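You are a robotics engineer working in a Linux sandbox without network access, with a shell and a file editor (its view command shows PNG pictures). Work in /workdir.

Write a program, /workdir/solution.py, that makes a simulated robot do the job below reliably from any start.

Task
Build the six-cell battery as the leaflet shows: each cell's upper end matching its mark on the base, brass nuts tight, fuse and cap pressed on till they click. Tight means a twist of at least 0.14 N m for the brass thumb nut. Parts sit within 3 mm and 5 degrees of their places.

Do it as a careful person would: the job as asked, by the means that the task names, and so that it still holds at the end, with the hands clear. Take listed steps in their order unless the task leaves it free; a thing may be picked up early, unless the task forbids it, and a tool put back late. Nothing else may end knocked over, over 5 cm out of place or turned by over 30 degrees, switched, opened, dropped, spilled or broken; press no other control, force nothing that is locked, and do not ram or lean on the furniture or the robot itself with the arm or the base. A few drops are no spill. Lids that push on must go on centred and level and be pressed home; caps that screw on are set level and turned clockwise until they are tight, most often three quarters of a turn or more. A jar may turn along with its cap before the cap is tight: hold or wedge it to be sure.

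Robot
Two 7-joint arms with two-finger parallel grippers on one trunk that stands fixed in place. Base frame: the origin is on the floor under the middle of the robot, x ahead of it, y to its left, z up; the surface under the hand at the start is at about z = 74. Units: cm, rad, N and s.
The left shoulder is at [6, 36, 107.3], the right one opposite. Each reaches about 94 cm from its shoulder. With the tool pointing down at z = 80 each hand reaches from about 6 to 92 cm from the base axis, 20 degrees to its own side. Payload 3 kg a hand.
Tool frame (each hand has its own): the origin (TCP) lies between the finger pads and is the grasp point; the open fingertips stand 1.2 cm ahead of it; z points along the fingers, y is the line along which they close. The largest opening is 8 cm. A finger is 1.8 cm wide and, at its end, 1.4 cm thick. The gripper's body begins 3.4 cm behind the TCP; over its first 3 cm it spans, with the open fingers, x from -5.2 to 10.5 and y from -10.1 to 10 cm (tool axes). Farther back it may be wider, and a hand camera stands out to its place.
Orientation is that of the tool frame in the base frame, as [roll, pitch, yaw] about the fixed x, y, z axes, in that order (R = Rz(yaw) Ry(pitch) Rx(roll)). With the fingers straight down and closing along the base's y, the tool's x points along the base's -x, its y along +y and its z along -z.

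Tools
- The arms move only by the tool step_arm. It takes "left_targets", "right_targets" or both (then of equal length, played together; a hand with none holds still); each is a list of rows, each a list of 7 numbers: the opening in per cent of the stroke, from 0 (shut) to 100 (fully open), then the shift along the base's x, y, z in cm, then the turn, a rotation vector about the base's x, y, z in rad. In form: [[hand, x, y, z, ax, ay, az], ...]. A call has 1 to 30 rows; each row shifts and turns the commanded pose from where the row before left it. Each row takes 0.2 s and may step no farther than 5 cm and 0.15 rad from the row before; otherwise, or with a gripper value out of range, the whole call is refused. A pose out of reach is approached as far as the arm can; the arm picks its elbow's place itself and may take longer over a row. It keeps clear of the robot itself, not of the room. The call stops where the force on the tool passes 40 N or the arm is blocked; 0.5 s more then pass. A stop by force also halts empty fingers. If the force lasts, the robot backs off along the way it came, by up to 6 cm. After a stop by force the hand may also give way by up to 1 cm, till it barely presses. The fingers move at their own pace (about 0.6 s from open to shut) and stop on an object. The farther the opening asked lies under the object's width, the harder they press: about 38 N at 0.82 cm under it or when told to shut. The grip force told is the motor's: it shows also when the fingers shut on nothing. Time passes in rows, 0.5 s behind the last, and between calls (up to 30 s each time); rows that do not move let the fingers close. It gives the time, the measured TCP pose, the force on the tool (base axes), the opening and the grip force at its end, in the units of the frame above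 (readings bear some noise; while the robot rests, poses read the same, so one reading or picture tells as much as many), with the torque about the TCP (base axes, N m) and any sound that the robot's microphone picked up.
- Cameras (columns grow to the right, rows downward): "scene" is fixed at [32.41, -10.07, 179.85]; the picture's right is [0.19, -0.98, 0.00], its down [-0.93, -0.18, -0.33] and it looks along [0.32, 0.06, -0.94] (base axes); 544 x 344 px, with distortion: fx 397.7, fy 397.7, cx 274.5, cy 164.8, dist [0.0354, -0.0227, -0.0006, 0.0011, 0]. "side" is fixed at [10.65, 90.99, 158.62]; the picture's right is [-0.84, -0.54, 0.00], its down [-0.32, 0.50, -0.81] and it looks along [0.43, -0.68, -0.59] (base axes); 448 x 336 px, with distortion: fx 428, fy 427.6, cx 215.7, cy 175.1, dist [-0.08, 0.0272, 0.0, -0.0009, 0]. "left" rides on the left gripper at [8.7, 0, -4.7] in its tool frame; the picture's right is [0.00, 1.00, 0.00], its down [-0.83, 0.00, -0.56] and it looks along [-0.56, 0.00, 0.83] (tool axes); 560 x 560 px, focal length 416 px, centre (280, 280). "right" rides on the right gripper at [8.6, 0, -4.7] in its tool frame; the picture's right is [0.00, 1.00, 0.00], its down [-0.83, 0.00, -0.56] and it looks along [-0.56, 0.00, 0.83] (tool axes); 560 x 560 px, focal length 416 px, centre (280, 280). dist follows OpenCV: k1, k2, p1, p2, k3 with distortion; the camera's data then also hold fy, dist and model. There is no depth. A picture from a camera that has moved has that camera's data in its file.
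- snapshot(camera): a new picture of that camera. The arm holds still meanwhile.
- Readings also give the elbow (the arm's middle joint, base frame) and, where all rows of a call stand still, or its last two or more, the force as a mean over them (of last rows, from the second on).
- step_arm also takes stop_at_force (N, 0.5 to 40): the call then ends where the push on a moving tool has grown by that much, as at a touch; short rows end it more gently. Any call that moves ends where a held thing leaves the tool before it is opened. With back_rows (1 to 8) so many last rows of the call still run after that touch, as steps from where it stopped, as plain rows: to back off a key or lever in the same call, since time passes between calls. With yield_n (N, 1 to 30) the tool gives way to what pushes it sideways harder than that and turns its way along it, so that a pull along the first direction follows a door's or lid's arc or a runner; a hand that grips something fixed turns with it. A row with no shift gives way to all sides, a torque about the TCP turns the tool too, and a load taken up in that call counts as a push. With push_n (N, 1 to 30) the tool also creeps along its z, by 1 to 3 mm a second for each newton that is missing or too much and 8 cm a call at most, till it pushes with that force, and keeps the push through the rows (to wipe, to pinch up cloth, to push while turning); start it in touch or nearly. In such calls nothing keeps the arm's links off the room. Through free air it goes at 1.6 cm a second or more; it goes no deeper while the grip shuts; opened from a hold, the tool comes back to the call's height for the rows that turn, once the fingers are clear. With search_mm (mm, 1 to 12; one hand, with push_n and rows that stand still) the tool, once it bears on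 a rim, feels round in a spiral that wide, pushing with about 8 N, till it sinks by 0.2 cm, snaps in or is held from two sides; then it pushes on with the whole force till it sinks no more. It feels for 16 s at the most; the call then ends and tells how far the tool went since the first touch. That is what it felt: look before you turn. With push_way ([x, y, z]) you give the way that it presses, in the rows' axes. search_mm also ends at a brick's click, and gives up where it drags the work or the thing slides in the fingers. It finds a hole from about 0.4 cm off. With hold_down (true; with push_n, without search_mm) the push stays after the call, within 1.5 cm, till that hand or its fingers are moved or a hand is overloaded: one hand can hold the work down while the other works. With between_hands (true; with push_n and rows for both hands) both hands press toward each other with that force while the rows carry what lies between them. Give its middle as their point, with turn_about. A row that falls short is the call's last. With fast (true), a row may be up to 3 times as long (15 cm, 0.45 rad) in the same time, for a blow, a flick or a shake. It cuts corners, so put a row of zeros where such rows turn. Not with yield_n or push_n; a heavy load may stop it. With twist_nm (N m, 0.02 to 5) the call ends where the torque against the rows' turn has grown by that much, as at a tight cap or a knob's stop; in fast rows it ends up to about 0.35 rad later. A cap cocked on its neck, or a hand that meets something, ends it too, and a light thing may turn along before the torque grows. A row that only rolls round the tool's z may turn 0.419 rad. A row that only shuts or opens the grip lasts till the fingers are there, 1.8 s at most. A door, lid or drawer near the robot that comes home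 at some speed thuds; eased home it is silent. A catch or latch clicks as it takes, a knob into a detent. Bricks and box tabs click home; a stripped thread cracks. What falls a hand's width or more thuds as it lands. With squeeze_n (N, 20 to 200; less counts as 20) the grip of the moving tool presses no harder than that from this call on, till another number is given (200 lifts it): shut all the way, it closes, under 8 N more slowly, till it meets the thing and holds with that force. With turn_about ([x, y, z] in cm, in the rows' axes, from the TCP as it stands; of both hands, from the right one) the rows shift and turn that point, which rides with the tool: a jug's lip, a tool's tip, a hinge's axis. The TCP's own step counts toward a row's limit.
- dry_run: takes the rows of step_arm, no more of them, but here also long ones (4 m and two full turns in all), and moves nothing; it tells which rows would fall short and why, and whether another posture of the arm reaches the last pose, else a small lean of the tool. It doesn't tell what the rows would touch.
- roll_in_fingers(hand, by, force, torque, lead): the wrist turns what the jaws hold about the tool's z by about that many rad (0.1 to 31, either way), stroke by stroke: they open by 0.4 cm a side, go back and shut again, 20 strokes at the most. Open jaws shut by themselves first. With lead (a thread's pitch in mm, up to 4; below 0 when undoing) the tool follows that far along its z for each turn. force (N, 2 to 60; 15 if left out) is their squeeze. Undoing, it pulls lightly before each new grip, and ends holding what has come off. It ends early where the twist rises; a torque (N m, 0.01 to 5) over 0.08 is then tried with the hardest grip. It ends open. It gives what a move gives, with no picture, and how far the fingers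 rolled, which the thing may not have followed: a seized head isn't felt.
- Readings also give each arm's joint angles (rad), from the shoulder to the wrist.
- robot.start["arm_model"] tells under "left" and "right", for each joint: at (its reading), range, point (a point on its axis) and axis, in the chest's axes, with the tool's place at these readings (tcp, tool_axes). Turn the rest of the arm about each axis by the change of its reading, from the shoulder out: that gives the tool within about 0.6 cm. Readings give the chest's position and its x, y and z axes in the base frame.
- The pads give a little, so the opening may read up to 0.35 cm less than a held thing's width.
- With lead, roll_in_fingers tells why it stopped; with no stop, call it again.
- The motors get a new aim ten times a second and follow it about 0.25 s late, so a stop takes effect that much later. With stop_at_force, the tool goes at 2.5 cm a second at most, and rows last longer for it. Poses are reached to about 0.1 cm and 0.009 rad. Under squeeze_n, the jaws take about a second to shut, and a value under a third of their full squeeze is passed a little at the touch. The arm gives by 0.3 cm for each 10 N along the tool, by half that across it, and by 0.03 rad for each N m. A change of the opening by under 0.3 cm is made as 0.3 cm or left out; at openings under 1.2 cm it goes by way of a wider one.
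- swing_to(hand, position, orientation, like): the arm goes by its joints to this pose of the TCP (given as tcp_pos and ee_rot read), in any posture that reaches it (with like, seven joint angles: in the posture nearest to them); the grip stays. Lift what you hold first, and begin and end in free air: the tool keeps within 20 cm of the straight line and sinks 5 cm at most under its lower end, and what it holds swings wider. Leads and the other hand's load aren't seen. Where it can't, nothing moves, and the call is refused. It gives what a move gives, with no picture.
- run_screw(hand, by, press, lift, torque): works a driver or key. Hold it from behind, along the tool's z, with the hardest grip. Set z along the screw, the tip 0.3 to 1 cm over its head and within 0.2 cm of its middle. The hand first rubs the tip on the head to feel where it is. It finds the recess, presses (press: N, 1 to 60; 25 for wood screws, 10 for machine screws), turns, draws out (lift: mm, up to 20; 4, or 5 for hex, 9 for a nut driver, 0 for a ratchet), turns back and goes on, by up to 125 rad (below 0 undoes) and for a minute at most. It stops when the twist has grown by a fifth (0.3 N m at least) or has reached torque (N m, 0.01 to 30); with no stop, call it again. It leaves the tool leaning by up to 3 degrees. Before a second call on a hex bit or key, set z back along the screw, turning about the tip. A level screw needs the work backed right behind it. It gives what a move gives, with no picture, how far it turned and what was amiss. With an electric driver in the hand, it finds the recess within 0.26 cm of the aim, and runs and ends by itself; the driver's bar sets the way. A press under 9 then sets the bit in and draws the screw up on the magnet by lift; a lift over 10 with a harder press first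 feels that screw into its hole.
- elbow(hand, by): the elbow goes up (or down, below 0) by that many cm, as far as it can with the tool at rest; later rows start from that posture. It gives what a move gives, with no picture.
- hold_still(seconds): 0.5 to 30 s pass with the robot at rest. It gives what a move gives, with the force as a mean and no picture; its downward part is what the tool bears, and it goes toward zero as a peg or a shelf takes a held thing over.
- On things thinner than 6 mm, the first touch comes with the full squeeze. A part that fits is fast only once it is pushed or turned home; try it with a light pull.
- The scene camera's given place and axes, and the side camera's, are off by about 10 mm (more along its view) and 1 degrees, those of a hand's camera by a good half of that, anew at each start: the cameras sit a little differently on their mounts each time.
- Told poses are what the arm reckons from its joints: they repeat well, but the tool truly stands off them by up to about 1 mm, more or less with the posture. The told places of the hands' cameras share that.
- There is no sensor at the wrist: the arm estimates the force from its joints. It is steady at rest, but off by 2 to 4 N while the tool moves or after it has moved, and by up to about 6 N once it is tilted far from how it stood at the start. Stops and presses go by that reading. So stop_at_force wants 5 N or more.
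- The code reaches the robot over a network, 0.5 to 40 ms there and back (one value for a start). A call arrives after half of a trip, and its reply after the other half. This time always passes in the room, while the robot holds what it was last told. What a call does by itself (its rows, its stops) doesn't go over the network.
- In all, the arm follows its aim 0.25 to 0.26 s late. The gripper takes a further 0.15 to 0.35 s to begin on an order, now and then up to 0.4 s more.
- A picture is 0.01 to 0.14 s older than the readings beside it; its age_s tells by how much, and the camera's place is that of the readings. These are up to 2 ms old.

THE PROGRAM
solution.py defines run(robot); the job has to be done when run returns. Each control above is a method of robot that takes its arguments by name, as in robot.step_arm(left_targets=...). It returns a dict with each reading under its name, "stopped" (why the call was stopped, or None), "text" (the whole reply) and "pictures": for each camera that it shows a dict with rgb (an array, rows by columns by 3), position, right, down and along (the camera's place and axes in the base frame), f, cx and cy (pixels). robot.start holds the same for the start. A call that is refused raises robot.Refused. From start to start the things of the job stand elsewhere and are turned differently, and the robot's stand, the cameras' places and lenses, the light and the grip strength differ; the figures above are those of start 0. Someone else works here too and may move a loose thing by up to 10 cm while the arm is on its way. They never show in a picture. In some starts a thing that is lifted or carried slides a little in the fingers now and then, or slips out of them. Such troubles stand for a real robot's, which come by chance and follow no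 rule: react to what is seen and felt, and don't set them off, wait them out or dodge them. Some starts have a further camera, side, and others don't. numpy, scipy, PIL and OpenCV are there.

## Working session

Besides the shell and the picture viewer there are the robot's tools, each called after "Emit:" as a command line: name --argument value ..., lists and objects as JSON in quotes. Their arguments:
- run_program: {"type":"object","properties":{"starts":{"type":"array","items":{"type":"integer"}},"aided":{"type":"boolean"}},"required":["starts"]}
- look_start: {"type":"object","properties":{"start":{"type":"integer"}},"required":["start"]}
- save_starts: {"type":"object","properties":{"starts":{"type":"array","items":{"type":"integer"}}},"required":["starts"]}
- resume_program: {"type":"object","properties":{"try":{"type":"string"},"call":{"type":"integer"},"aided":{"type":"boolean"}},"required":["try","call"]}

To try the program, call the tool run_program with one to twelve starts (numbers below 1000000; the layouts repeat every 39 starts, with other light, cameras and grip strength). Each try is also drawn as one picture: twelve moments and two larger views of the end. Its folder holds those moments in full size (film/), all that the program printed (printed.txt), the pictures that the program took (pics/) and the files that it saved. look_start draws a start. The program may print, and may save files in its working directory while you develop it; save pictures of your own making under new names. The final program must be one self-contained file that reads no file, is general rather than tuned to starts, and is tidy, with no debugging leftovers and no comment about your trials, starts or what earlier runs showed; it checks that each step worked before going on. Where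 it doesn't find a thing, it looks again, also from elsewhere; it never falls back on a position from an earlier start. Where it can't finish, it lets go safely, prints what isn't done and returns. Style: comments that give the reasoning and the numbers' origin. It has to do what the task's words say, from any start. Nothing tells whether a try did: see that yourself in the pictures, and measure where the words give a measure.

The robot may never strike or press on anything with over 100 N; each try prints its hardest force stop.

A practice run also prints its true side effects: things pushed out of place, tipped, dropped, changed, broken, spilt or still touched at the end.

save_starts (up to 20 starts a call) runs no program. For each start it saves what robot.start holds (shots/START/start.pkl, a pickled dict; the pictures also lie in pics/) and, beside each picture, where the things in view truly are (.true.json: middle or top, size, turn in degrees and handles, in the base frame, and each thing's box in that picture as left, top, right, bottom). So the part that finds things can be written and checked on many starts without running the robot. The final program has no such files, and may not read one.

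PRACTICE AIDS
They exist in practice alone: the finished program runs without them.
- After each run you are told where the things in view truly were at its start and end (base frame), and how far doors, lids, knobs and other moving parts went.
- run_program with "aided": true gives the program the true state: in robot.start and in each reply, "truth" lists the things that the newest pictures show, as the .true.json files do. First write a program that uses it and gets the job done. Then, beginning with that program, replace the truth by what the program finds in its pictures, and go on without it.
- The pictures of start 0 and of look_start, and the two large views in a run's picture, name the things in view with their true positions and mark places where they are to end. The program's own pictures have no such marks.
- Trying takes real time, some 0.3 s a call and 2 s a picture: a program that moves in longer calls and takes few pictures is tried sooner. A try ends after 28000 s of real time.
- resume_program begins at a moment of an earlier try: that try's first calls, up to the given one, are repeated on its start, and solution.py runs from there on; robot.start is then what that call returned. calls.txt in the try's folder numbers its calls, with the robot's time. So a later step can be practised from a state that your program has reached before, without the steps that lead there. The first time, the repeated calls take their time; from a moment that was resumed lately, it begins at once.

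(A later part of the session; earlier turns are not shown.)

```bash
cd /workdir && cat src/d_find.py; grep -n -B32 -A3 "grey holder did not stay" runs/043_start122/log.txt | sed 's/J\[[^]]*\]//' | cut -c1-200
```

```text
# ---------------------------------------------------------------------------
# Finding the parts
# ---------------------------------------------------------------------------

# Maps of the bench: rows run along x, columns along y.
MAP_CORNER, MAP_STEP, MAP_SIZE = np.array([24.0, -63.0]), 0.3, (290, 440)
MAP_XY = MAP_CORNER + MAP_STEP * np.moveaxis(np.indices(MAP_SIZE), 0, -1)
# Parts lie on the table, on 0.6 cm boards, or (strips) on the tray's 1.4 cm rails.
SHELVES = (0, 0.6, 1.4)


def on_plane(view, image, corner, down, rows):
    """A view's image as it would lie on a plane: rows along down, columns along y."""
    camera = np.array([[view.f, 0, view.centre[0]], [0, view.f, view.centre[1]], [0, 0, 1]])
    plane = np.column_stack([MAP_STEP * EY, MAP_STEP * down, corner - view.pose[:3, 3]])
    return cv2.warpPerspective(image, camera @ view.pose[:3, :3].T @ plane, (MAP_SIZE[1], rows),
                               flags=cv2.INTER_LINEAR | cv2.WARP_INVERSE_MAP)


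def past_hand(view):
    """An image that is 1 where the view looks past the fingers and what they hold."""
    pixels = np.stack(np.meshgrid(*[np.linspace(3, n - 4, 70) for n in view.size]), -1)
    free = view.sees(view.pose[:3, 3] + 30 * view.ray(pixels)).astype(np.float32)
    return cv2.resize(cv2.erode(free, np.ones((3, 3))), tuple(view.size))


def paint_maps(views, paint, heights):
    """For each height over the table, the share of the views that see the paint at each place."""
    sums = np.zeros((len(heights), *MAP_SIZE, 2), np.float32)
    for view in views:
        free = past_hand(view)
        image = np.dstack([likeness(view.rgb / view.camera.white, paint) * free, free])
        sums += [on_plane(view, image, np.r_[MAP_CORNER, TABLE + height], EX, MAP_SIZE[0]) for height in heights]
    return sums[..., 0] / np.maximum(sums[..., 1], 2)


def proposals(kind, views, count, lie=np.eye(4)):
    """The poses, likeliest first, where the part's sign fills its patch and ends round it."""
    sign = 0 if toppled(lie) else kind.sign
    points = apply(lie, kind.faces[sign][:, :3])
    length, width, height = np.ptp(points, axis=0)
    shelves = SHELVES[:3 if kind.long else 2]
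    # The sides show the same paint, so the patch is fullest a little under the top.
    images = paint_maps(views, kind.shape[sign].paint, np.add(shelves, points[:, 2].max() - 0.3 * height))
    half = int(length / 2 / MAP_STEP) + 5
    x, y = np.mgrid[-half:half + 1, -half:half + 1] * MAP_STEP
    best, found = np.zeros(MAP_SIZE, np.float32), np.zeros((*MAP_SIZE, 2))
    for yaw in np.arange(0, np.pi, 1.3 / length) if kind.alike or toppled(lie) else [0]:
        along, across = x * np.cos(yaw) + y * np.sin(yaw), y * np.cos(yaw) - x * np.sin(yaw)
        outside = np.maximum(np.abs(along) - length / 2, np.abs(across) - width / 2)
        patch, ring = outside < 0, (outside > 0.4) & (outside < 1.2)
        kernel = patch / patch.sum() - ring / ring.sum()
        if kind is GREY:
            # Furniture may be the same grey, but has no row of holes.
            holes = np.hypot(along[..., None] - CELL_X, across[..., None]).min(-1) < 0.7
            kernel += 0.7 * (patch / patch.sum() - holes / holes.sum())
        for shelf, image in zip(shelves, images):
            score = cv2.filter2D(image, -1, kernel)
            found[score > best] = shelf, yaw
            best = np.maximum(best, score)
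    floor = max(0.08, 0.3 * best.max())
    while count and best.max() > floor:
        peak = np.unravel_index(best.argmax(), MAP_SIZE)
        shelf, yaw = found[peak]
        yield level((*MAP_XY[peak], TABLE + shelf), yaw) @ pose(-apply(lie, kind.middle) * (1, 1, 0)) @ lie, best[peak]
        cv2.circle(best, (int(peak[1]), int(peak[0])), int((1.3 + length / 4) / MAP_STEP), 0, -1)
        count -= 1


def painted_share(kind, views, where, hidden_by=()):
    """How much of the part's surface shows its own paint, if the part is there."""
    shares = [np.zeros(1)]
    solids = [prism.solid(where, -0.04) for prism in kind.shape]
    for k, faces in enumerate(kind.faces):
        faces = faces[::len(kind.surface) // 400 + 1]
        points, normals = apply(where, faces[:, :3]), faces[:, 3:] @ where[:3, :3].T
        for view in views:
            seen = points[np.sum(unit(view.pose[:3, 3] - points) * normals, axis=1) > 0.3]
            seen = seen[view.sees(seen, [*solids[:k], *solids[k + 1:], *hidden_by])]
            if len(seen):
                shares.append(likeness(view.colours(view.project(seen)[None]), kind.shape[k].paint)[0])
    return float(np.concatenate(shares).mean())


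# Scores of confirm: bare table gets under 0.15, a part that is plainly in view over 0.6.
PRESENT, PLAIN = 0.22, 0.6


def confirm(kind, views, guess, spread, reaches, hidden_by=(), frame=None, shape=None):
    """Fit a part that is known to be near the guess: its pose, and a score from 0 to 1.

    From close by, glare may cover a whole face, so the paint only makes half of the score."""
    where, share = fit(shape or kind.shape, views, guess, spread, reaches, hidden_by, frame)
    return where, share * (1 + painted_share(kind, views, where, hidden_by)) / 2


def best_views(kind, views, where, hidden_by=(), count=5):
    """The views that show a part largest and whole."""
    points = apply(where, kind.surface[::len(kind.surface) // 30])
    merit = [view.sees(points, hidden_by).mean() ** 2 / distance(view.pose[:3, 3], where[:3, 3]) for view in views]
    return [views[k] for k in np.argsort(merit)[::-1][:count] if merit[k] > 0.2 * max(merit)]


def starting_poses(kind, guess):
    """Where to start a fit: flat, as guessed, a shelf higher or lower, turned, or leaning on some edge."""
    flat = kind.flat(guess)
    guesses = [guess] if tilt_of(kind.rest_frame(guess)) < 0.02 else [guess, flat][::1 if kind.long else -1]
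    guesses += [shifted(flat, EZ * z) for z in (-0.6, 0.6) if kind.rest_frame(flat)[2, 3] + z > TABLE - 0.4]
    if kind in (LINK, BLACK, GREY, BOARD, COVER):
        guesses += [kind.turned(flat, EX * roll) for roll in (0.3, -0.3, 0.6, -0.6)]
    if kind in CELLS and toppled(guess):
        guesses += [flat @ pose(EZ * z) for z in (-0.8, 0.8)]
    if kind in (CAP, FUSE) or kind is NUT and toppled(guess):
        guesses += [kind.turned(flat, EZ * yaw) for yaw in (0.8, -0.8, 1.6)]
    if kind in SMALL:
        guesses += [kind.turned(flat, turn(EZ * bearing) @ EX * 0.5) for bearing in np.arange(6) * np.pi / 3]
    return guesses


def match(kind, views, guess, reach, hidden_by=(), thorough=True):
    """The part's pose within reach cm of a guess, and a score from 0 to 1 for edges and paint.

    Edges that run side by side are easily taken for each other, so a flat part stays flat and a
    strip keeps its roll while the search is wide. A thorough search starts from several guesses."""
    views = best_views(kind, views, guess, hidden_by)
    best = guess, 0.0
    if not views:
        return best
    sideways = abs(guess[2, 2]) < 0.7
    spin = 0.3 if kind.alike or sideways else 0.001
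    tip = 0.1 if kind in KIT and (kind not in CELLS or sideways) else 0.003
    for start in starting_poses(kind, guess)[:None if thorough else 1]:
        roll = 2 * tip if kind in SMALL and tilt_of(kind.rest_frame(start)) > 0.05 else 1e-4
        rough = fit(kind.shape, views, start, [reach] * 3 + [roll, 2 * tip if kind.long else roll, spin],
                    reach * np.array([1, 0.6, 0.35]), hidden_by, kind.rest_frame(start))[0]
        for flip in (0, np.pi)[:1 + (kind.alike == 1 or sideways)]:
            where = kind.turned(rough, flip * EZ)
            where, share = fit(kind.shape, views, where, [0.2, 0.2, 0.2, tip, tip, spin], (0.15, 0.07), hidden_by,
                               kind.rest_frame(where))
            # Lying flat is by far the commonest, so a lean has to earn its place.
            lean = min(tilt_of(kind.rest_frame(where)) * (0.6 if kind in SMALL else 0.2), 0.15)
            score = share * painted_share(kind, views, where, hidden_by) * (1 - lean)
            if kind in (NUT, CAP):
                # Their hollow undersides add edges that have to be found, and are the proof of a lie.
                score *= 1 + 0.12 * np.mean([unit(where[:3, 3] - view.pose[:3, 3]) @ where[:3, 2] > 0.25 for view in views])
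            best = max(best, (where, score), key=lambda result: result[1])
        if best[1] > 2 * kind.floor and not sideways:
            break
    return best


def likeliest_lie(kind, views, where, hidden_by):
    """The pose of a small part, which from afar looks much the same on any of its sides."""
    frame = kind.rest_frame(kind.flat(where))
    frame[:2, 3] = apply(where, kind.middle)[:2]
    found = [match(kind, views, frame @ pose(-apply(lie, kind.middle) * (1, 1, 0)) @ lie, 0.4, hidden_by)
             for lie in kind.lies()]
    log('LIES', [(round(tilt_of(w) / DEG), round(s, 2)) for w, s in found])  #DBG

    def merit(where, score):
        # With its foot hidden, a wrong lie fits as well as the right one, but sunk into the table.
        sunk = distance(kind.over_table(where)[:3, 3], where[:3, 3])
        return score * (1 - 0.05 * toppled(where)) * (1 - np.clip(sunk - 0.1, 0, 0.5))

    return max(found, key=lambda result: merit(*result))[0]


def hiding(parts, place):
    """The solids of the tall parts that may stand between a camera and a place."""
    return [solid for part in parts
            if part.points[:, 2].max() > TABLE + 5 and 1.5 < distance(part.middle[:2], place[:2]) < 18
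            for solid in part.solids()]


def search(kind, views, count, known, last_seen=(), lie=np.eye(4)):
    """Up to count parts of a kind that lie in that way and are not among the known ones."""
    if count < 1:
        return []
    guesses = []
    for guess, contrast in [*[(where, 1.0) for where in last_seen], *proposals(kind, views, count + 8, lie)]:
        middle = apply(guess, kind.middle)
        if all(part.gap(middle) > 1.1 for part in known):
            hidden_by = hiding(known, middle)
            share = painted_share(kind, best_views(kind, views, guess, hidden_by), guess, hidden_by)
            if share > 0.15:
                guesses.append((share * contrast, guess, hidden_by))
    guesses = sorted(guesses, key=lambda guess: -guess[0])[:count + 2]
    found = []
    for thorough in (False, True)[bool(toppled(lie)):]:
        for k, (_, guess, hidden_by) in enumerate(guesses):
            clear = [j for j, (_, score) in enumerate(found) if score > 2 * kind.floor]
            if len(clear) < count and k not in clear:
                found[k:k + 1] = [match(kind, views, guess, 1.0 if kind.long else 0.5, hidden_by, thorough)]
    parts = []
    for where, score in sorted(found, key=lambda result: -result[1]):
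        part = Part(kind, kind.over_table(where))
        part.score = score  #DBG
        if score > kind.floor and all(other.gap(part.middle) > 1.1 for other in parts):
            parts.append(part)
    return parts[:count]
601- 705.4     picture 146 left
602- 707.8 LOCATE 2 0.6 0.6 [59.878 -8.069 74.078] [ 0.051 -0.033 -0.138 -0.003 -0.009 -0.001]
603- 708.8     +step_arm {'left_targets': 2} t=556.9 L[56.03, -8.41, 88.05] F[-0.5, -1.8, 2.9] w2.74  | 
604- 709.3     picture 147 left
605- 710.8 HELD grey holder 0.48 27 [-0.016 -0.002 -0.02   0.001 -0.002 -0.   ]
606- 711.4     +step_arm {'left_targets': 1} t=558.2 L[56.07, -8.43, 87.6] F[-0.1, -0.4, 2.9] w2.74  | 
607- 711.9     +step_arm {'left_targets': 1, 'stop_at_force': 8} t=559.0 L[56.08, -8.42, 87.1] F[0.1, -0.3, 1.4] w2.74  | 
608- 712.4     picture 148 left
609- 715.7 HELD grey holder 0.46 27 [-0.011  0.001 -0.007 -0.001  0.002 -0.001]
610- 720.3 LOCATE 3 0.6 0.6 [59.879 -8.063 74.072] [-0.001 -0.005 -0.006 -0.001 -0.     0.   ]
611- 721.3     +step_arm {'left_targets': 2} t=561.4 L[55.99, -8.44, 86.96] F[1.2, -0.7, 1.5] w2.74  | 
612- 721.9     +step_arm {'left_targets': 2} t=562.4 L[56.01, -8.34, 87.03] F[1.8, -0.1, 1.9] w2.74  | 
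613- 722.4     +step_arm {'left_targets': 2} t=563.3 L[56.0, -8.35, 86.95] F[1.4, 0.8, 2.7] w2.74  | 
614- 723.0     +step_arm {'left_targets': 2} t=564.3 L[56.05, -8.35, 86.94] F[1.7, -0.5, 1.8] w2.74  | 
615- 723.6     +step_arm {'left_targets': 2} t=565.2 L[56.06, -8.34, 87.01] F[1.1, 0.9, 3.1] w2.74  | 
616- 724.2     +step_arm {'left_targets': 2} t=566.2 L[55.97, -8.43, 86.94] F[0.0, 0.9, 3.0] w2.74  | 
617- 724.2 AT [-8.13   0.02  11.181  8.27   0.076 11.173]
618- 726.7     +step_arm {'left_targets': 9, 'stop_at_force': 8} t=568.5 L[55.96, -8.38, 85.37] F[0.2, 0.6, 2.9] w2.74  | 
619- 727.4     picture 149 left
620- 731.6 HELD grey holder 0.44 27 [-0.001  0.003 -0.002 -0.001 -0.    -0.001]
621- 731.6 IN 9.61 False
622- 734.4     +step_arm {'left_targets': 5, 'stop_at_force': 8} t=570.7 L[55.96, -8.38, 83.29] F[-1.0, 3.2, 6.4] w2.74  | 
623- 734.4 DOWN TO 7.64
624- 736.1     +step_arm {'left_targets': 1} t=572.3 L[55.96, -8.38, 83.3] F[1.5, 1.2, 2.0] w4.03  | 
625- 736.4     +step_arm {'left_targets': 3} t=573.5 L[55.98, -8.36, 85.96] F[0.4, 0.5, 2.4] w4.03  | 
626- 736.4 STATE 491 8
627- 736.9     +step_arm {'left_targets': 2} t=574.4 L[59.58, -2.28, 91.22] F[-0.1, -1.1, 3.9] w7.96  | 
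628- 737.7     picture 150 left
629- 738.1     +step_arm {'left_targets': 3} t=575.6 L[60.64, -14.22, 91.17] F[0.0, 0.8, 1.1] w7.96  | 
630- 738.6     picture 151 left
631- 743.5 LOCATE 2 0.61 0.61 [59.919 -8.098 73.89 ] [-0.039  0.038 -0.181 -0.     0.01   0.001]
632- 746.6 SEEN grey holder 0.13 [-8.214 -0.037  7.691  8.186 -0.016  7.654]
633: 746.6 TROUBLE the grey holder did not stay in its place
634- 747.2 TRUTH base[60.0, -8.0, 79.4]y-175t0 link strip[59.9, -8.0, 75.3]y-175t0 black cell holder[60.0, -8.1, 76.2]y5t0 grey cell holder[60.0, -8.0, 82.2]y-175t0 contact board[82.8, 19.7, 76.2]y93t
635- 747.2 STATE 496 8
636- 747.5     +step_arm {'left_targets': 2} t=577.8 L[60.6, -14.2, 100.04] F[0.7, 0.0, 2.8] w7.96  | 
```

```bash
cd /workdir && cat src/b_vision.py; cat dev.py tlying2.py tmp/v.py trouble.py
```

```text
# ---------------------------------------------------------------------------
# Pictures and colours
# ---------------------------------------------------------------------------

# Each paint: hue (degrees, middle and half width), range of saturation and range of
# brightness, all after dividing by the table top's colour as the same camera sees it.
PAINTS = {
    'orange': ((23, 8), (0.58, 1.1), (0.25, 9)),
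    'red': ((0, 11), (0.48, 1.1), (0.15, 9)),
    'brass': ((41, 12), (0.52, 1.1), (0.20, 9)),
    'green': ((133, 27), (0.28, 1.1), (0.12, 9)),
    'blue': ((220, 12), (0.42, 1.1), (0.18, 9)),
    'purple': ((272, 18), (0.28, 1.1), (0.18, 9)),
    'wood': ((37, 11), (0.22, 0.60), (0.20, 9)),
    'black': (None, (-1, 0.40), (-1, 0.42)),
    'grey': ((220, 40), (0.05, 0.22), (0.50, 9)),
    'metal': (None, (-1, 0.25), (0.30, 9)),
    'table': (None, (-1, 0.12), (0.62, 1.4)),
}


def ramp(value, low, high, soft):
    """1 well inside low..high, 0 well outside, one half on the limits."""
    return np.clip(np.minimum(value - low, high - value) / soft + 0.5, 0, 1)


def likeness(colours, paint):
    """How much balanced colours (an array of rows x columns x 3) look like a paint."""
    hue, saturation, value = np.moveaxis(cv2.cvtColor(colours, cv2.COLOR_RGB2HSV), -1, 0)
    hues, saturations, values = PAINTS[paint]
    result = ramp(saturation, *saturations, 0.06) * ramp(value, *values, 0.1)
    if hues:
        result *= ramp((hue - hues[0] + 180) % 360 - 180, -hues[1], hues[1], 5)
    return result


# A hand camera's usual told pose in its tool's frame, from the readings.
CAMERA = pose((8.572, 0, -4.748), turn(-0.5975 * EY) @ turn(np.pi / 2 * EZ))


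def table_colour(images):
    """The commonest bright colour: the table top, which fills most of any view from above."""
    pixels = np.log(np.concatenate([rgb[::8, ::8].reshape(-1, 3) for rgb in images]) + 1.0)
    bright = pixels[pixels.mean(1) > np.percentile(pixels.mean(1), 40)]
    colour = np.median(bright, axis=0)
    for _ in range(4):
        colour = np.median(bright[np.ptp(bright - colour, axis=1) < 0.15], axis=0)
    return np.exp(colour).astype(np.float32)


class Camera:
    """What is learnt about a hand camera: its told pose on the tool, the error of that, its idea of white."""

    def __init__(self):
        self.seat, self.mount = CAMERA, np.eye(4)
        self.white = np.full(3, 160, np.float32)
        self.calibrated = False


class View:
    """A hand camera's picture, its told pose, and its pose after the mount's correction."""

    def __init__(self, picture, camera, solids=()):
        axes = np.column_stack([picture[k] for k in ('right', 'down', 'along')])
        self.told = pose(picture['position'], Rotation.from_matrix(axes).as_matrix())
        self.camera = camera
        self.f = picture['f']
        # The told centre counts from the picture's corner, arrays from the first pixel's middle.
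        self.centre = np.array([picture['cx'], picture['cy']]) - 0.5
        self.rgb = picture['rgb']
        self.size = np.array(self.rgb.shape[1::-1])
        self.solids = list(solids)

    @property
    def tool(self):
        return self.told @ inverse(self.camera.seat)

    @property
    def pose(self):
        return self.told @ self.camera.mount

    def project(self, points):
        local = apply(inverse(self.pose), points)
        return self.centre + self.f * local[..., :2] / np.maximum(local[..., 2:], 1e-3)

    def ray(self, pixels):
        xy = (np.asarray(pixels, float) - self.centre) / self.f
        return unit(np.concatenate([xy, np.ones_like(xy[..., :1])], -1) @ self.pose[:3, :3].T)

    def inside(self, pixels, margin=2):
        return np.all((pixels > margin) & (pixels < self.size - 1 - margin), axis=-1)

    def colours(self, pixels):
        """Balanced colours at an array (rows x columns x 2) of pixel places."""
        return cv2.remap(self.rgb, pixels.astype(np.float32), None, cv2.INTER_LINEAR,
                         borderMode=cv2.BORDER_REPLICATE) / self.camera.white

    def sees(self, points, solids=()):
        """Which points lie in the picture with no finger, nor any of solids, in front."""
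        free = self.inside(self.project(points))
        for solid in [*self.solids, *solids]:
            free &= ~blocks(solid, points, self.pose[:3, 3])
        return free


# ---------------------------------------------------------------------------
# Shapes: every part is a few upright prisms, with rims (holes, prints) on top or underneath
# ---------------------------------------------------------------------------

def outline(length, width, radius=0.0, at=(0, 0), spacing=0.25):
    """Points round a rectangle with rounded corners, and the outward normals there."""
    points, normals = [], []
    half = np.array([length, width]) / 2 - radius
    for k, corner in enumerate([(1, 1), (-1, 1), (-1, -1), (1, -1)]):
        count = max(int(radius * np.pi / 2 / spacing), 3) if radius else 0
        for angle in (k + (np.arange(count) + 0.5) / max(count, 1)) * np.pi / 2:
            normal = np.array([np.cos(angle), np.sin(angle)])
            points.append(half * corner + radius * normal)
            normals.append(normal)
        normal = np.round([-np.sin(k * np.pi / 2), np.cos(k * np.pi / 2)])
        along = np.array([-normal[1], normal[0]])
        span = 2 * half[k % 2]
        count = max(int(span / spacing), 2) if span > 1e-6 else 0
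        for s in (np.arange(count) + 0.5) / max(count, 1) * span:
            points.append(half * corner + radius * normal + s * along)
            normals.append(normal)
    return np.array(points) + at, np.array(normals)


def circle(diameter, at=(0, 0)):
    return outline(diameter, diameter, diameter / 2, at, spacing=min(0.2, diameter / 6))


class Prism:
    def __init__(self, paint, length, width, low, high, radius=0.0, at=(0, 0), rims=(),
                 spacing=0.25, under=()):
        self.paint, self.low, self.high, self.radius = paint, low, high, radius
        self.rims, self.under = rims, under
        self.points, self.normals = outline(length, width, radius, at, spacing)
        self.spacing = spacing
        self.corners = at + np.array([(1, 1), (-1, 1), (-1, -1), (1, -1)]) * (
            np.array([length, width]) / 2 - radius)
        # For hiding what is behind it, eight sides are near enough to any outline.
        sides = np.array([(np.cos(a), np.sin(a), 0) for a in np.arange(8) * np.pi / 4])
        self.planes = np.vstack([sides, EZ, -EZ])
        self.offsets = np.r_[(self.corners @ sides[:, :2].T).max(0) + radius, high, -low]

    def moved(self, x, z):
        other = copy.copy(self)
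        other.low, other.high = self.low + z, self.high + z
        other.points, other.corners = self.points + (x, 0), self.corners + (x, 0)
        other.rims, other.under = [(points + (x, 0), normals) for points, normals in self.rims], ()
        other.offsets = self.offsets + self.planes @ (x, 0, z)
        return other

    def faces(self, spacing):
        """Rows of (point, outward normal) all over the prism, but not within its rims."""
        def within(xy, points, normals, margin):
            return np.all(xy @ normals.T < np.sum(points * normals, axis=1) + margin, axis=1)

        def spread(low, high):
            count = int((high - low) / spacing) + 1
            return low + (np.arange(count) + 0.5) / count * (high - low)

        xy = np.array(list(itertools.product(*map(spread, self.points.min(0), self.points.max(0)))))
        xy = xy[within(xy, self.points, self.normals, -0.05)]
        for rim in self.rims:
            xy = xy[~within(xy, *rim, 0.1)]
        rows = [np.c_[xy, np.tile([z, 0, 0, up], (len(xy), 1))] for z, up in ((self.high, 1), (self.low, -1))]
        side = np.c_[self.points, self.normals][::max(int(spacing / self.spacing), 1)]
        rows += [np.insert(side, (2, 4), (z, 0), axis=1) for z in spread(self.low, self.high)]
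        return np.vstack(rows)

    def solid(self, where, margin=0.0):
        planes = self.planes @ where[:3, :3].T
        return planes, self.offsets + planes @ where[:3, 3] + margin

    def edges(self, eye):
        """Rows of (point, tangent, way into the painted face, 1 if on the silhouette)."""
        rows = []

        def add(xy, z, normals, inward, outer):
            n = np.c_[normals, np.zeros(len(xy))]
            rows.append(np.c_[xy, np.full(len(xy), z), np.cross(EZ, n), inward(n),
                              np.broadcast_to(outer, len(xy))])

        facing = np.sum(self.normals * (eye[:2] - self.points), axis=1) > 0
        for z, out, rims in ((self.high, 1, self.rims), (self.low, -1, self.under)):
            if (eye[2] - z) * out > 0:
                add(self.points, z, self.normals, lambda n: -n, ~facing)
                for points, normals in rims:
                    add(points, z, normals, lambda n: n, 0)
            else:
                add(self.points[facing], z, self.normals[facing], lambda n: 0 * n - out * EZ, 1)
        # The two upright lines where the sides turn away from the eye.
        way = self.corners - eye[:2]
        reach = np.linalg.norm(way, axis=1)
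        heights = np.arange(self.low + 0.15, self.high - 0.1, 0.25)
        if reach.min() > self.radius + 0.3 and len(heights) > 2 and facing.any():
            ahead = np.arctan2(*way.mean(0)[::-1])
            bearing = wrap(np.arctan2(way[:, 1], way[:, 0]) - ahead)
            for side in (1, -1):
                grazing = side * bearing + np.arcsin(self.radius / reach)
                k = grazing.argmax()
                angle = ahead + side * (grazing[k] + np.pi / 2)
                normal = np.array([np.cos(angle), np.sin(angle), 0])
                foot = self.corners[k] + self.radius * normal[:2]
                rows.append(np.array([[*foot, z, *EZ, *-normal, 1] for z in heights]))
        return np.vstack(rows)


def rod(paint, diameter, low, high, at=(0, 0), rims=(), spacing=0.2, under=()):
    return Prism(paint, diameter, diameter, low, high, diameter / 2, at, rims, spacing, under)


def blocks(solid, points, eye):
    """Which of the sight lines from points to the eye pass through a convex solid."""
    planes, offsets = solid
    room = offsets - points @ planes.T
    rate = (eye - points) @ planes.T
    when = room / np.where(np.abs(rate) < 1e-9, 1e-9, rate)
    enter = np.where(rate < -1e-9, when, 0).max(-1)
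    leave = np.where(rate >= -1e-9, when, 1).min(-1)
    return np.maximum(enter, 0) < np.minimum(leave, 1)


# ---------------------------------------------------------------------------
# Fitting a shape's edges to pictures
# ---------------------------------------------------------------------------

def find_edges(view, shape, where, reach, hidden_by=()):
    """Search reach cm to both sides of each visible edge point for the edge in the picture.

    Returns rows of (point in the shape's frame, pixel found, normal in the picture,
    weight, offset from the expected pixel)."""
    eye = apply(inverse(where), view.pose[:3, 3])
    own = [prism.solid(where, -0.04) for prism in shape]
    found = [np.zeros((0, 9))]
    for k, prism in enumerate(shape):
        if prism.paint is None:
            continue
        edges = prism.edges(eye)
        edges = edges[view.sees(apply(where, edges[:, :3]), [*own[:k], *own[k + 1:], *hidden_by])]
        if not len(edges):
            continue
        pixel, ahead, inner = (view.project(apply(where, edges[:, :3] + 0.01 * step))
                               for step in (0, edges[:, 3:6], edges[:, 6:9]))
        tangent = unit(ahead - pixel)
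        normal = np.c_[tangent[:, 1], -tangent[:, 0]]
        normal *= -np.sign(np.sum(normal * (inner - pixel), axis=1, keepdims=True))
        scale = view.f / np.linalg.norm(edges[:, :3] - eye, axis=1).mean()
        span = max(reach * scale, 2.0)
        # Half-pixel steps along the normal; three lines side by side lessen the grain.
        steps = np.arange(-int(2 * span) - 6, int(2 * span) + 7) / 2
        lines = (pixel[:, None, None] + normal[:, None, None] * steps[:, None, None]
                 + tangent[:, None, None] * np.array([-1, 0, 1])[:, None])
        profile = view.colours(lines.reshape(len(pixel), -1, 2))
        profile = profile.reshape(len(pixel), -1, 3, 3).mean(2)
        painted = cv2.blur(likeness(profile, prism.paint), (3, 1))
        # The square root lets an edge between two dark colours count as well.
        soft = cv2.GaussianBlur(np.sqrt(profile + 0.02), (5, 1), 1.0)
        slope = np.linalg.norm(soft[:, 7:-5] - soft[:, 5:-7], axis=2)
        within, beyond = painted[:, 2:-10], painted[:, 10:-2]
        score = (np.sqrt(slope) * (0.1 + within) * (1 - 0.8 * beyond * edges[:, 9:])
                 * np.exp(-0.5 * (steps[6:-6] / span) ** 2))
        peak = (slope[:, 1:-1] >= slope[:, :-2]) & (slope[:, 1:-1] >= slope[:, 2:])
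        best = (score[:, 1:-1] * peak).argmax(1) + 1
        row = np.arange(len(best))
        before, top, after = (slope[row, best + i] for i in (-1, 0, 1))
        offset = steps[6 + best] + np.clip(
            0.25 * (after - before) / np.maximum(2 * top - before - after, 1e-6), -0.5, 0.5)
        # Sheen can wash the paint out, so a sharp edge counts for something without it.
        weight = (np.clip((top - 0.012) / 0.06, 0, 1) * (0.3 + 0.7 * within[row, best])
                  * peak[row, best - 1])
        pixel = pixel + normal * offset[:, None]
        found.append(np.c_[edges[:, :3], pixel, normal, weight * view.inside(pixel), offset])
    return np.vstack(found)


def edge_equations(view, where, found):
    """Misses in pixels, and their derivatives by a nudge of the shape and of the camera."""
    to_camera = inverse(view.pose) @ where
    local = apply(to_camera, found[:, :3])
    flat = local[:, :2] / local[:, 2:]
    normal = found[:, 5:7]
    miss = np.sum((view.centre + view.f * flat - found[:, 3:5]) * normal, axis=1)
    by_point = view.f / local[:, 2:] * np.c_[normal, -np.sum(normal * flat, axis=1)]
    in_shape = by_point @ to_camera[:3, :3]
    return (miss, np.c_[in_shape, np.cross(found[:, :3], in_shape)],
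            -np.c_[by_point, np.cross(local, by_point)])


def fit(shape, views, guess, spread, reaches, hidden_by=(), frame=None, with_mount=False):
    """The pose at which the shape's edges lie on the views' edges, and the share that do.

    spread tells how far the guess may be off along and about the axes of frame (or its own).
    with_mount also corrects the camera's mount, which all the views share."""
    where, camera = guess, views[0].camera
    seen_from = np.eye(4) if frame is None else inverse(frame) @ guess
    carry = np.eye(12)
    carry[:3, :3] = carry[3:6, 3:6] = seen_from[:3, :3]
    carry[:3, 3:6] = np.cross(seen_from[:3, 3], seen_from[:3, :3].T).T
    free = 12 if with_mount else 6
    # The mount is told to be off by some 6 mm, more along its view, and 0.6 degrees.
    prior = ((carry.T / np.r_[spread, 0.6, 0.6, 1.0, [0.012] * 3] ** 2) @ carry)[:free, :free]
    for reach in reaches:
        found = [find_edges(view, shape, where, reach, hidden_by) for view in views]
        for _ in range(4):
            parts = [edge_equations(view, where, f) for view, f in zip(views, found)]
            miss, by_shape, by_camera = (np.concatenate(p) for p in zip(*parts))
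            weight = np.concatenate(found)[:, 7]
            if weight.sum() < 5:
                return guess, 0.0
            # Cauchy weights, as wide as the better half of the misses.
            width = max(np.median(np.abs(miss[weight > 0.5 * weight.max()])) * 1.5, 0.4)
            weight = weight / (width ** 2 + miss ** 2) / 4
            slopes = np.c_[by_shape, by_camera][:, :free]
            off = np.r_[difference(guess, where), difference(np.eye(4), camera.mount)][:free]
            step = -np.linalg.solve((slopes.T * weight) @ slopes + prior, slopes.T @ (weight * miss) + prior @ off)
            where = nudged(where, step[:6])
            if with_mount:
                camera.mount = nudged(camera.mount, step[6:])
    # An edge counts within a pixel, or from close by within the 0.4 mm that the shapes are good to.
    near = np.abs(miss) < np.maximum(0.04 * np.linalg.norm(by_shape[:, :3], axis=1), 1.0)
    return where, float(np.mean(near & (np.concatenate(found)[:, 7] > 0.25)))


import glob,pickle,json,sys,os
exec("".join(open(f).read() for f in sorted(glob.glob("/workdir/src/[a-y]_*.py"))))
QUICK=False
def log(*a): pass
from mont import mont
np.set_printoptions(precision=3,suppress=True,linewidth=160)
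def draw(view,shape,where,scale=2,reach=None,crop=True,hidden=(),img=None):
    im=cv2.resize(view.rgb[:,:,::-1],None,fx=scale,fy=scale,interpolation=cv2.INTER_CUBIC) if img is None else img
    f=find_edges(view,shape,where,reach or 0.05,hidden)
    px=view.project(apply(where,f[:,:3]))
    for p,r in zip(px,f):
        ok=r[7]>0.25 and abs(r[8])<1
        cv2.circle(im,tuple(np.round(((p+0.5)*scale-0.5)*16).astype(int)),12,(0,255,0) if ok else (255,0,255),-1,cv2.LINE_AA,4)
    if crop and len(px):
        lo=np.maximum((px.min(0)-15)*scale,0).astype(int); hi=((px.max(0)+15)*scale).astype(int)
        im=im[lo[1]:hi[1],lo[0]:hi[0]]
    return im
def rectify(view,where,z,xr,yr,res=0.01):
    xs=np.arange(xr[0],xr[1],res); ys=np.arange(yr[1],yr[0],-res)
    X,Y=np.meshgrid(xs,ys); P=np.stack([X,Y,0*X+z],-1)
    px=view.project(apply(where,P)).astype(np.float32)
    return cv2.remap(view.rgb[:,:,::-1].copy(),px,None,cv2.INTER_CUBIC)
def grid(im,xr,yr,res,step=1.0):
    im=im.copy()
    for x in np.arange(np.ceil(xr[0]/step)*step,xr[1],step):
        c=int(round((x-xr[0])/res)); im[::4,min(c,im.shape[1]-1)]=(255,255,0); cv2.putText(im,f'{x:g}',(c+2,10),0,0.35,(255,255,0),1)
    for y in np.arange(np.ceil(yr[0]/step)*step,yr[1],step):
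        r=int(round((yr[1]-y)/res)); im[min(r,im.shape[0]-1),::4]=(255,255,0); cv2.putText(im,f'{y:g}',(2,r-2),0,0.35,(255,255,0),1)
    return im
def loadpic(path):
    d=json.load(open(path+'.json')); d['rgb']=cv2.imread(path+'.png')[:,:,::-1].copy(); return d
def tune(make,par,views,guess,spread,rng=0.12,rounds=2,keys=None,hidden=()):
    par=dict(par); w,q=fit(make(**par),views,guess,spread,hidden_by=hidden)
    for it in range(rounds):
        for k in keys or par:
            vals=par[k]+np.linspace(-rng,rng,13)/(1+it); cs=[]
            for v in vals:
                if v<0 and k.startswith('r'): cs.append(9); continue
                sh=make(**{**par,k:v})
                w2,_=fit(sh,views,w,spread,(0.08,),hidden_by=hidden)
                f=np.vstack([find_edges(V,sh,w2,0.05,hidden) for V in views])
                cs.append(np.sum(f[:,7]*np.minimum(np.abs(f[:,8]),1.5))/f[:,7].sum())
            par[k]=float(vals[np.argmin(cs)])
            w,q=fit(make(**par),views,w,spread,(0.1,0.05),hidden_by=hidden)
    print({k:round(v,3) for k,v in par.items()},'q',round(q,2),'cost',round(min(cs),3),w[:3,3],rotvec_of(w[:3,:3])/DEG)
    return par,w
def kept(run):
    d=sorted(glob.glob(f'/workdir/runs/{run}*'))[0]
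    K=pickle.load(open(d+'/kept.pkl','rb'))
    fs=sorted([f for f in glob.glob(d+'/pics/*_left.png')+glob.glob(d+'/pics/*_right.png')],key=lambda f:int(os.path.basename(f).split('_')[0]))
    fs=fs[-len(K):]; V=[]; cams={'left':Camera(),'right':Camera()}
    for k,f in zip(K,fs):
        p=dict(k['pic'],rgb=cv2.imread(f)[:,:,::-1].copy())
        cams[k['side']].mount=k['mount']; cams[k['side']].seat=k.get('seat',CAMERA); cams[k['side']].white=k.get('white',cams[k['side']].white)
        v=View(p,cams[k['side']],finger_solids(k['tool'],k['width'])); v.side=k['side']; v.width=k['width']; v.file=f; V.append(v)
    return V
def loglines(run): return open(sorted(glob.glob(f'/workdir/runs/{run}*'))[0]+'/log.txt').read().splitlines()
def pics_between(run,t0,t1):
    return [int(l.split()[2]) for l in loglines(run) if len(l.split())>2 and l.split()[1]=='picture' and t0<float(l.split()[0])<t1]
def pics_before(run,pattern):
    import re
    out=[];last=None
    for l in loglines(run):
        w=l.split()
        if len(w)>2 and w[1]=='picture': last=int(w[2])
        elif re.search(pattern,l): out.append((last,l))
    return out
from dev import *
import time
src=open('tplan.py').read(); exec(src[src.index('class FakeRobot'):src.index('def room_of')])
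def bench_of(run,n):
    d=sorted(glob.glob(f'/workdir/runs/{run}*'))[0]
    s=pickle.load(open(f'{d}/state{n}.pkl','rb')); arms=fake_arms(); b=Bench(arms)
    b.battery,b.loose=_unpack(s['battery']),[_unpack(t) for t in s['loose']]
    b.room=Room.__new__(Room); b.room.__dict__=pickle.load(open(f"{d}/{s['room']}",'rb'))['room']; return b
exec(open('src/_dbg.py').read().replace("def log(*a):","def log_(*a):"))
if __name__=='__main__':
  for run,mid,ax in (('035_start57',[70.47,-37.45,75.05],[-.921,.39,0]),('035_start61',[78.77,-33.25,75.05],[.871,-.492,0])):
    n=[l.split()[2] for l in loglines(run) if 'STATE' in l][-1]; b=bench_of(run,n)
    lie=PLUS.lie(pose(axes=turn(np.pi/2*EY)))
    p=Part(PLUS,level((*mid[:2],74),np.arctan2(ax[1],ax[0]))@lie); b.loose.append(p); print(p.middle,p.pose[:3,2])
    t=time.time(); K=b.picks(p,b.relief(p),False); print([(round(c,1),a.side,round(lean_of(g.tool)/DEG),round(lean_of(inverse(g.held))/DEG),g.width.round(1)) for c,a,g in K[:8]],time.time()-t)
    c,a,g=b.next_pick(STEPS[4],[p]); print(c,g.part.kind.name)
    for lie,tool in restings(PLUS,g.held,3.3): print(tilt_of(lie)/DEG,lean_of(tool)/DEG,tool[:3,3],apply(tool,HAND)[:,2].min(), tilt_of(tool@g.held)/DEG)
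    a.load,a.held=p,g.held; b.loose.remove(p); a.rig.readings={a.side+'_width':2.05}; t=time.time()
    s=b.staging_spot(a,STEPS[4]); print(s[0],s[1][:3,3],s[1][:3,2],a.wrist(s[1]),time.time()-t)
  for kind in (NUT,CAP,FUSE):
    for r in (np.pi/2*EX,np.pi/2*EY,np.pi*EX):
        p=Part(kind,level((55,0,74),0.3)@kind.lie(pose(axes=turn(r)))); g=min(grasps(p,False),key=lambda g:g.cost)
        print(kind.name,r,round(g.cost,1),round(lean_of(g.tool)/DEG),round(g.width,1),[(round(tilt_of(l)/DEG),round(lean_of(t)/DEG),round(tilt_of(t@g.held)/DEG)) for l,t in restings(kind,g.held,g.opening)])
  for kind in KIT:
    for pitch in (0,23,-39):
        g=Grasp(Part(kind,pose(74*EZ)),HOLDS[kind][0],pitch*DEG,np.zeros(2))
        print(kind.name,pitch,[(round(tilt_of(l)/DEG),round(lean_of(t)/DEG),round(tilt_of(t@g.held)/DEG)) for l,t in restings(kind,g.held,g.opening)],end='; ')
    print()
unpack=_unpack
def state_after(run,k):
    hit=False
    for l in loglines(run):
        w=l.split()
        if len(w)>2 and w[1]=='picture' and int(w[2])==k: hit=True
        if len(w)>2 and w[1]=='STATE' and hit: return w[2]
def state_before(run,k):
    last=None
    for l in loglines(run):
        w=l.split()
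        if len(w)>2 and w[1]=='STATE': last=w[2]
        if len(w)>2 and w[1]=='picture' and int(w[2])==k: return last
def state(run,n): return pickle.load(open(sorted(glob.glob(f'/workdir/runs/{run}*'))[0]+f'/state{n}.pkl','rb'))
def held_of(run,n): return [a['held'] for a in state(run,n)['arms'] if a['load']][0]
from dev import *
run=sys.argv[1]; t0,t1=float(sys.argv[2]),float(sys.argv[3]); V=kept(run); ks=pics_between(run,t0,t1)
sc=float(sys.argv[4]) if len(sys.argv)>4 else 0.7
cv2.imwrite('pics/a.png',mont([V[k].rgb[:,:,::-1].copy() for k in ks],4,sc,[str(k) for k in ks]))
# montage of the last picture before each matching trouble
from dev import *
ims=[];labs=[]
for d in sorted(glob.glob('/workdir/runs/'+sys.argv[1]+'*')):
    run=os.path.basename(d); L=[l for l in loglines(run) if len(l.split())>1 and l.split()[1].isupper() and l.split()[1] not in('DRY','STATE','TRUTH')]
    hits=pics_before(run,'TROUBLE.*('+sys.argv[2]+')')
    if not hits: continue
    V=kept(run); seen={}
    for k,l in hits:
        key=' '.join(l.split()[2:]); seen[key]=seen.get(key,0)+1
        if seen[key]>int(sys.argv[3] if len(sys.argv)>3 else 3): continue
        print(len(ims),run[-7:],k,L[L.index(l)-1][:150],'|',key)
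        ims.append(V[k].rgb[:,:,::-1].copy()); labs.append(f'{len(ims)-1} {run[-2:]} {key[4:14]}')
cv2.imwrite('pics/a.png',mont(ims,5,0.6,labs))
```

```bash
cd /workdir && export PYTHONPATH=$PYTHONPATH:/workdir && python3 tmp/v.py 043_start122 700 775 0.7
```

```text
(no output)
```

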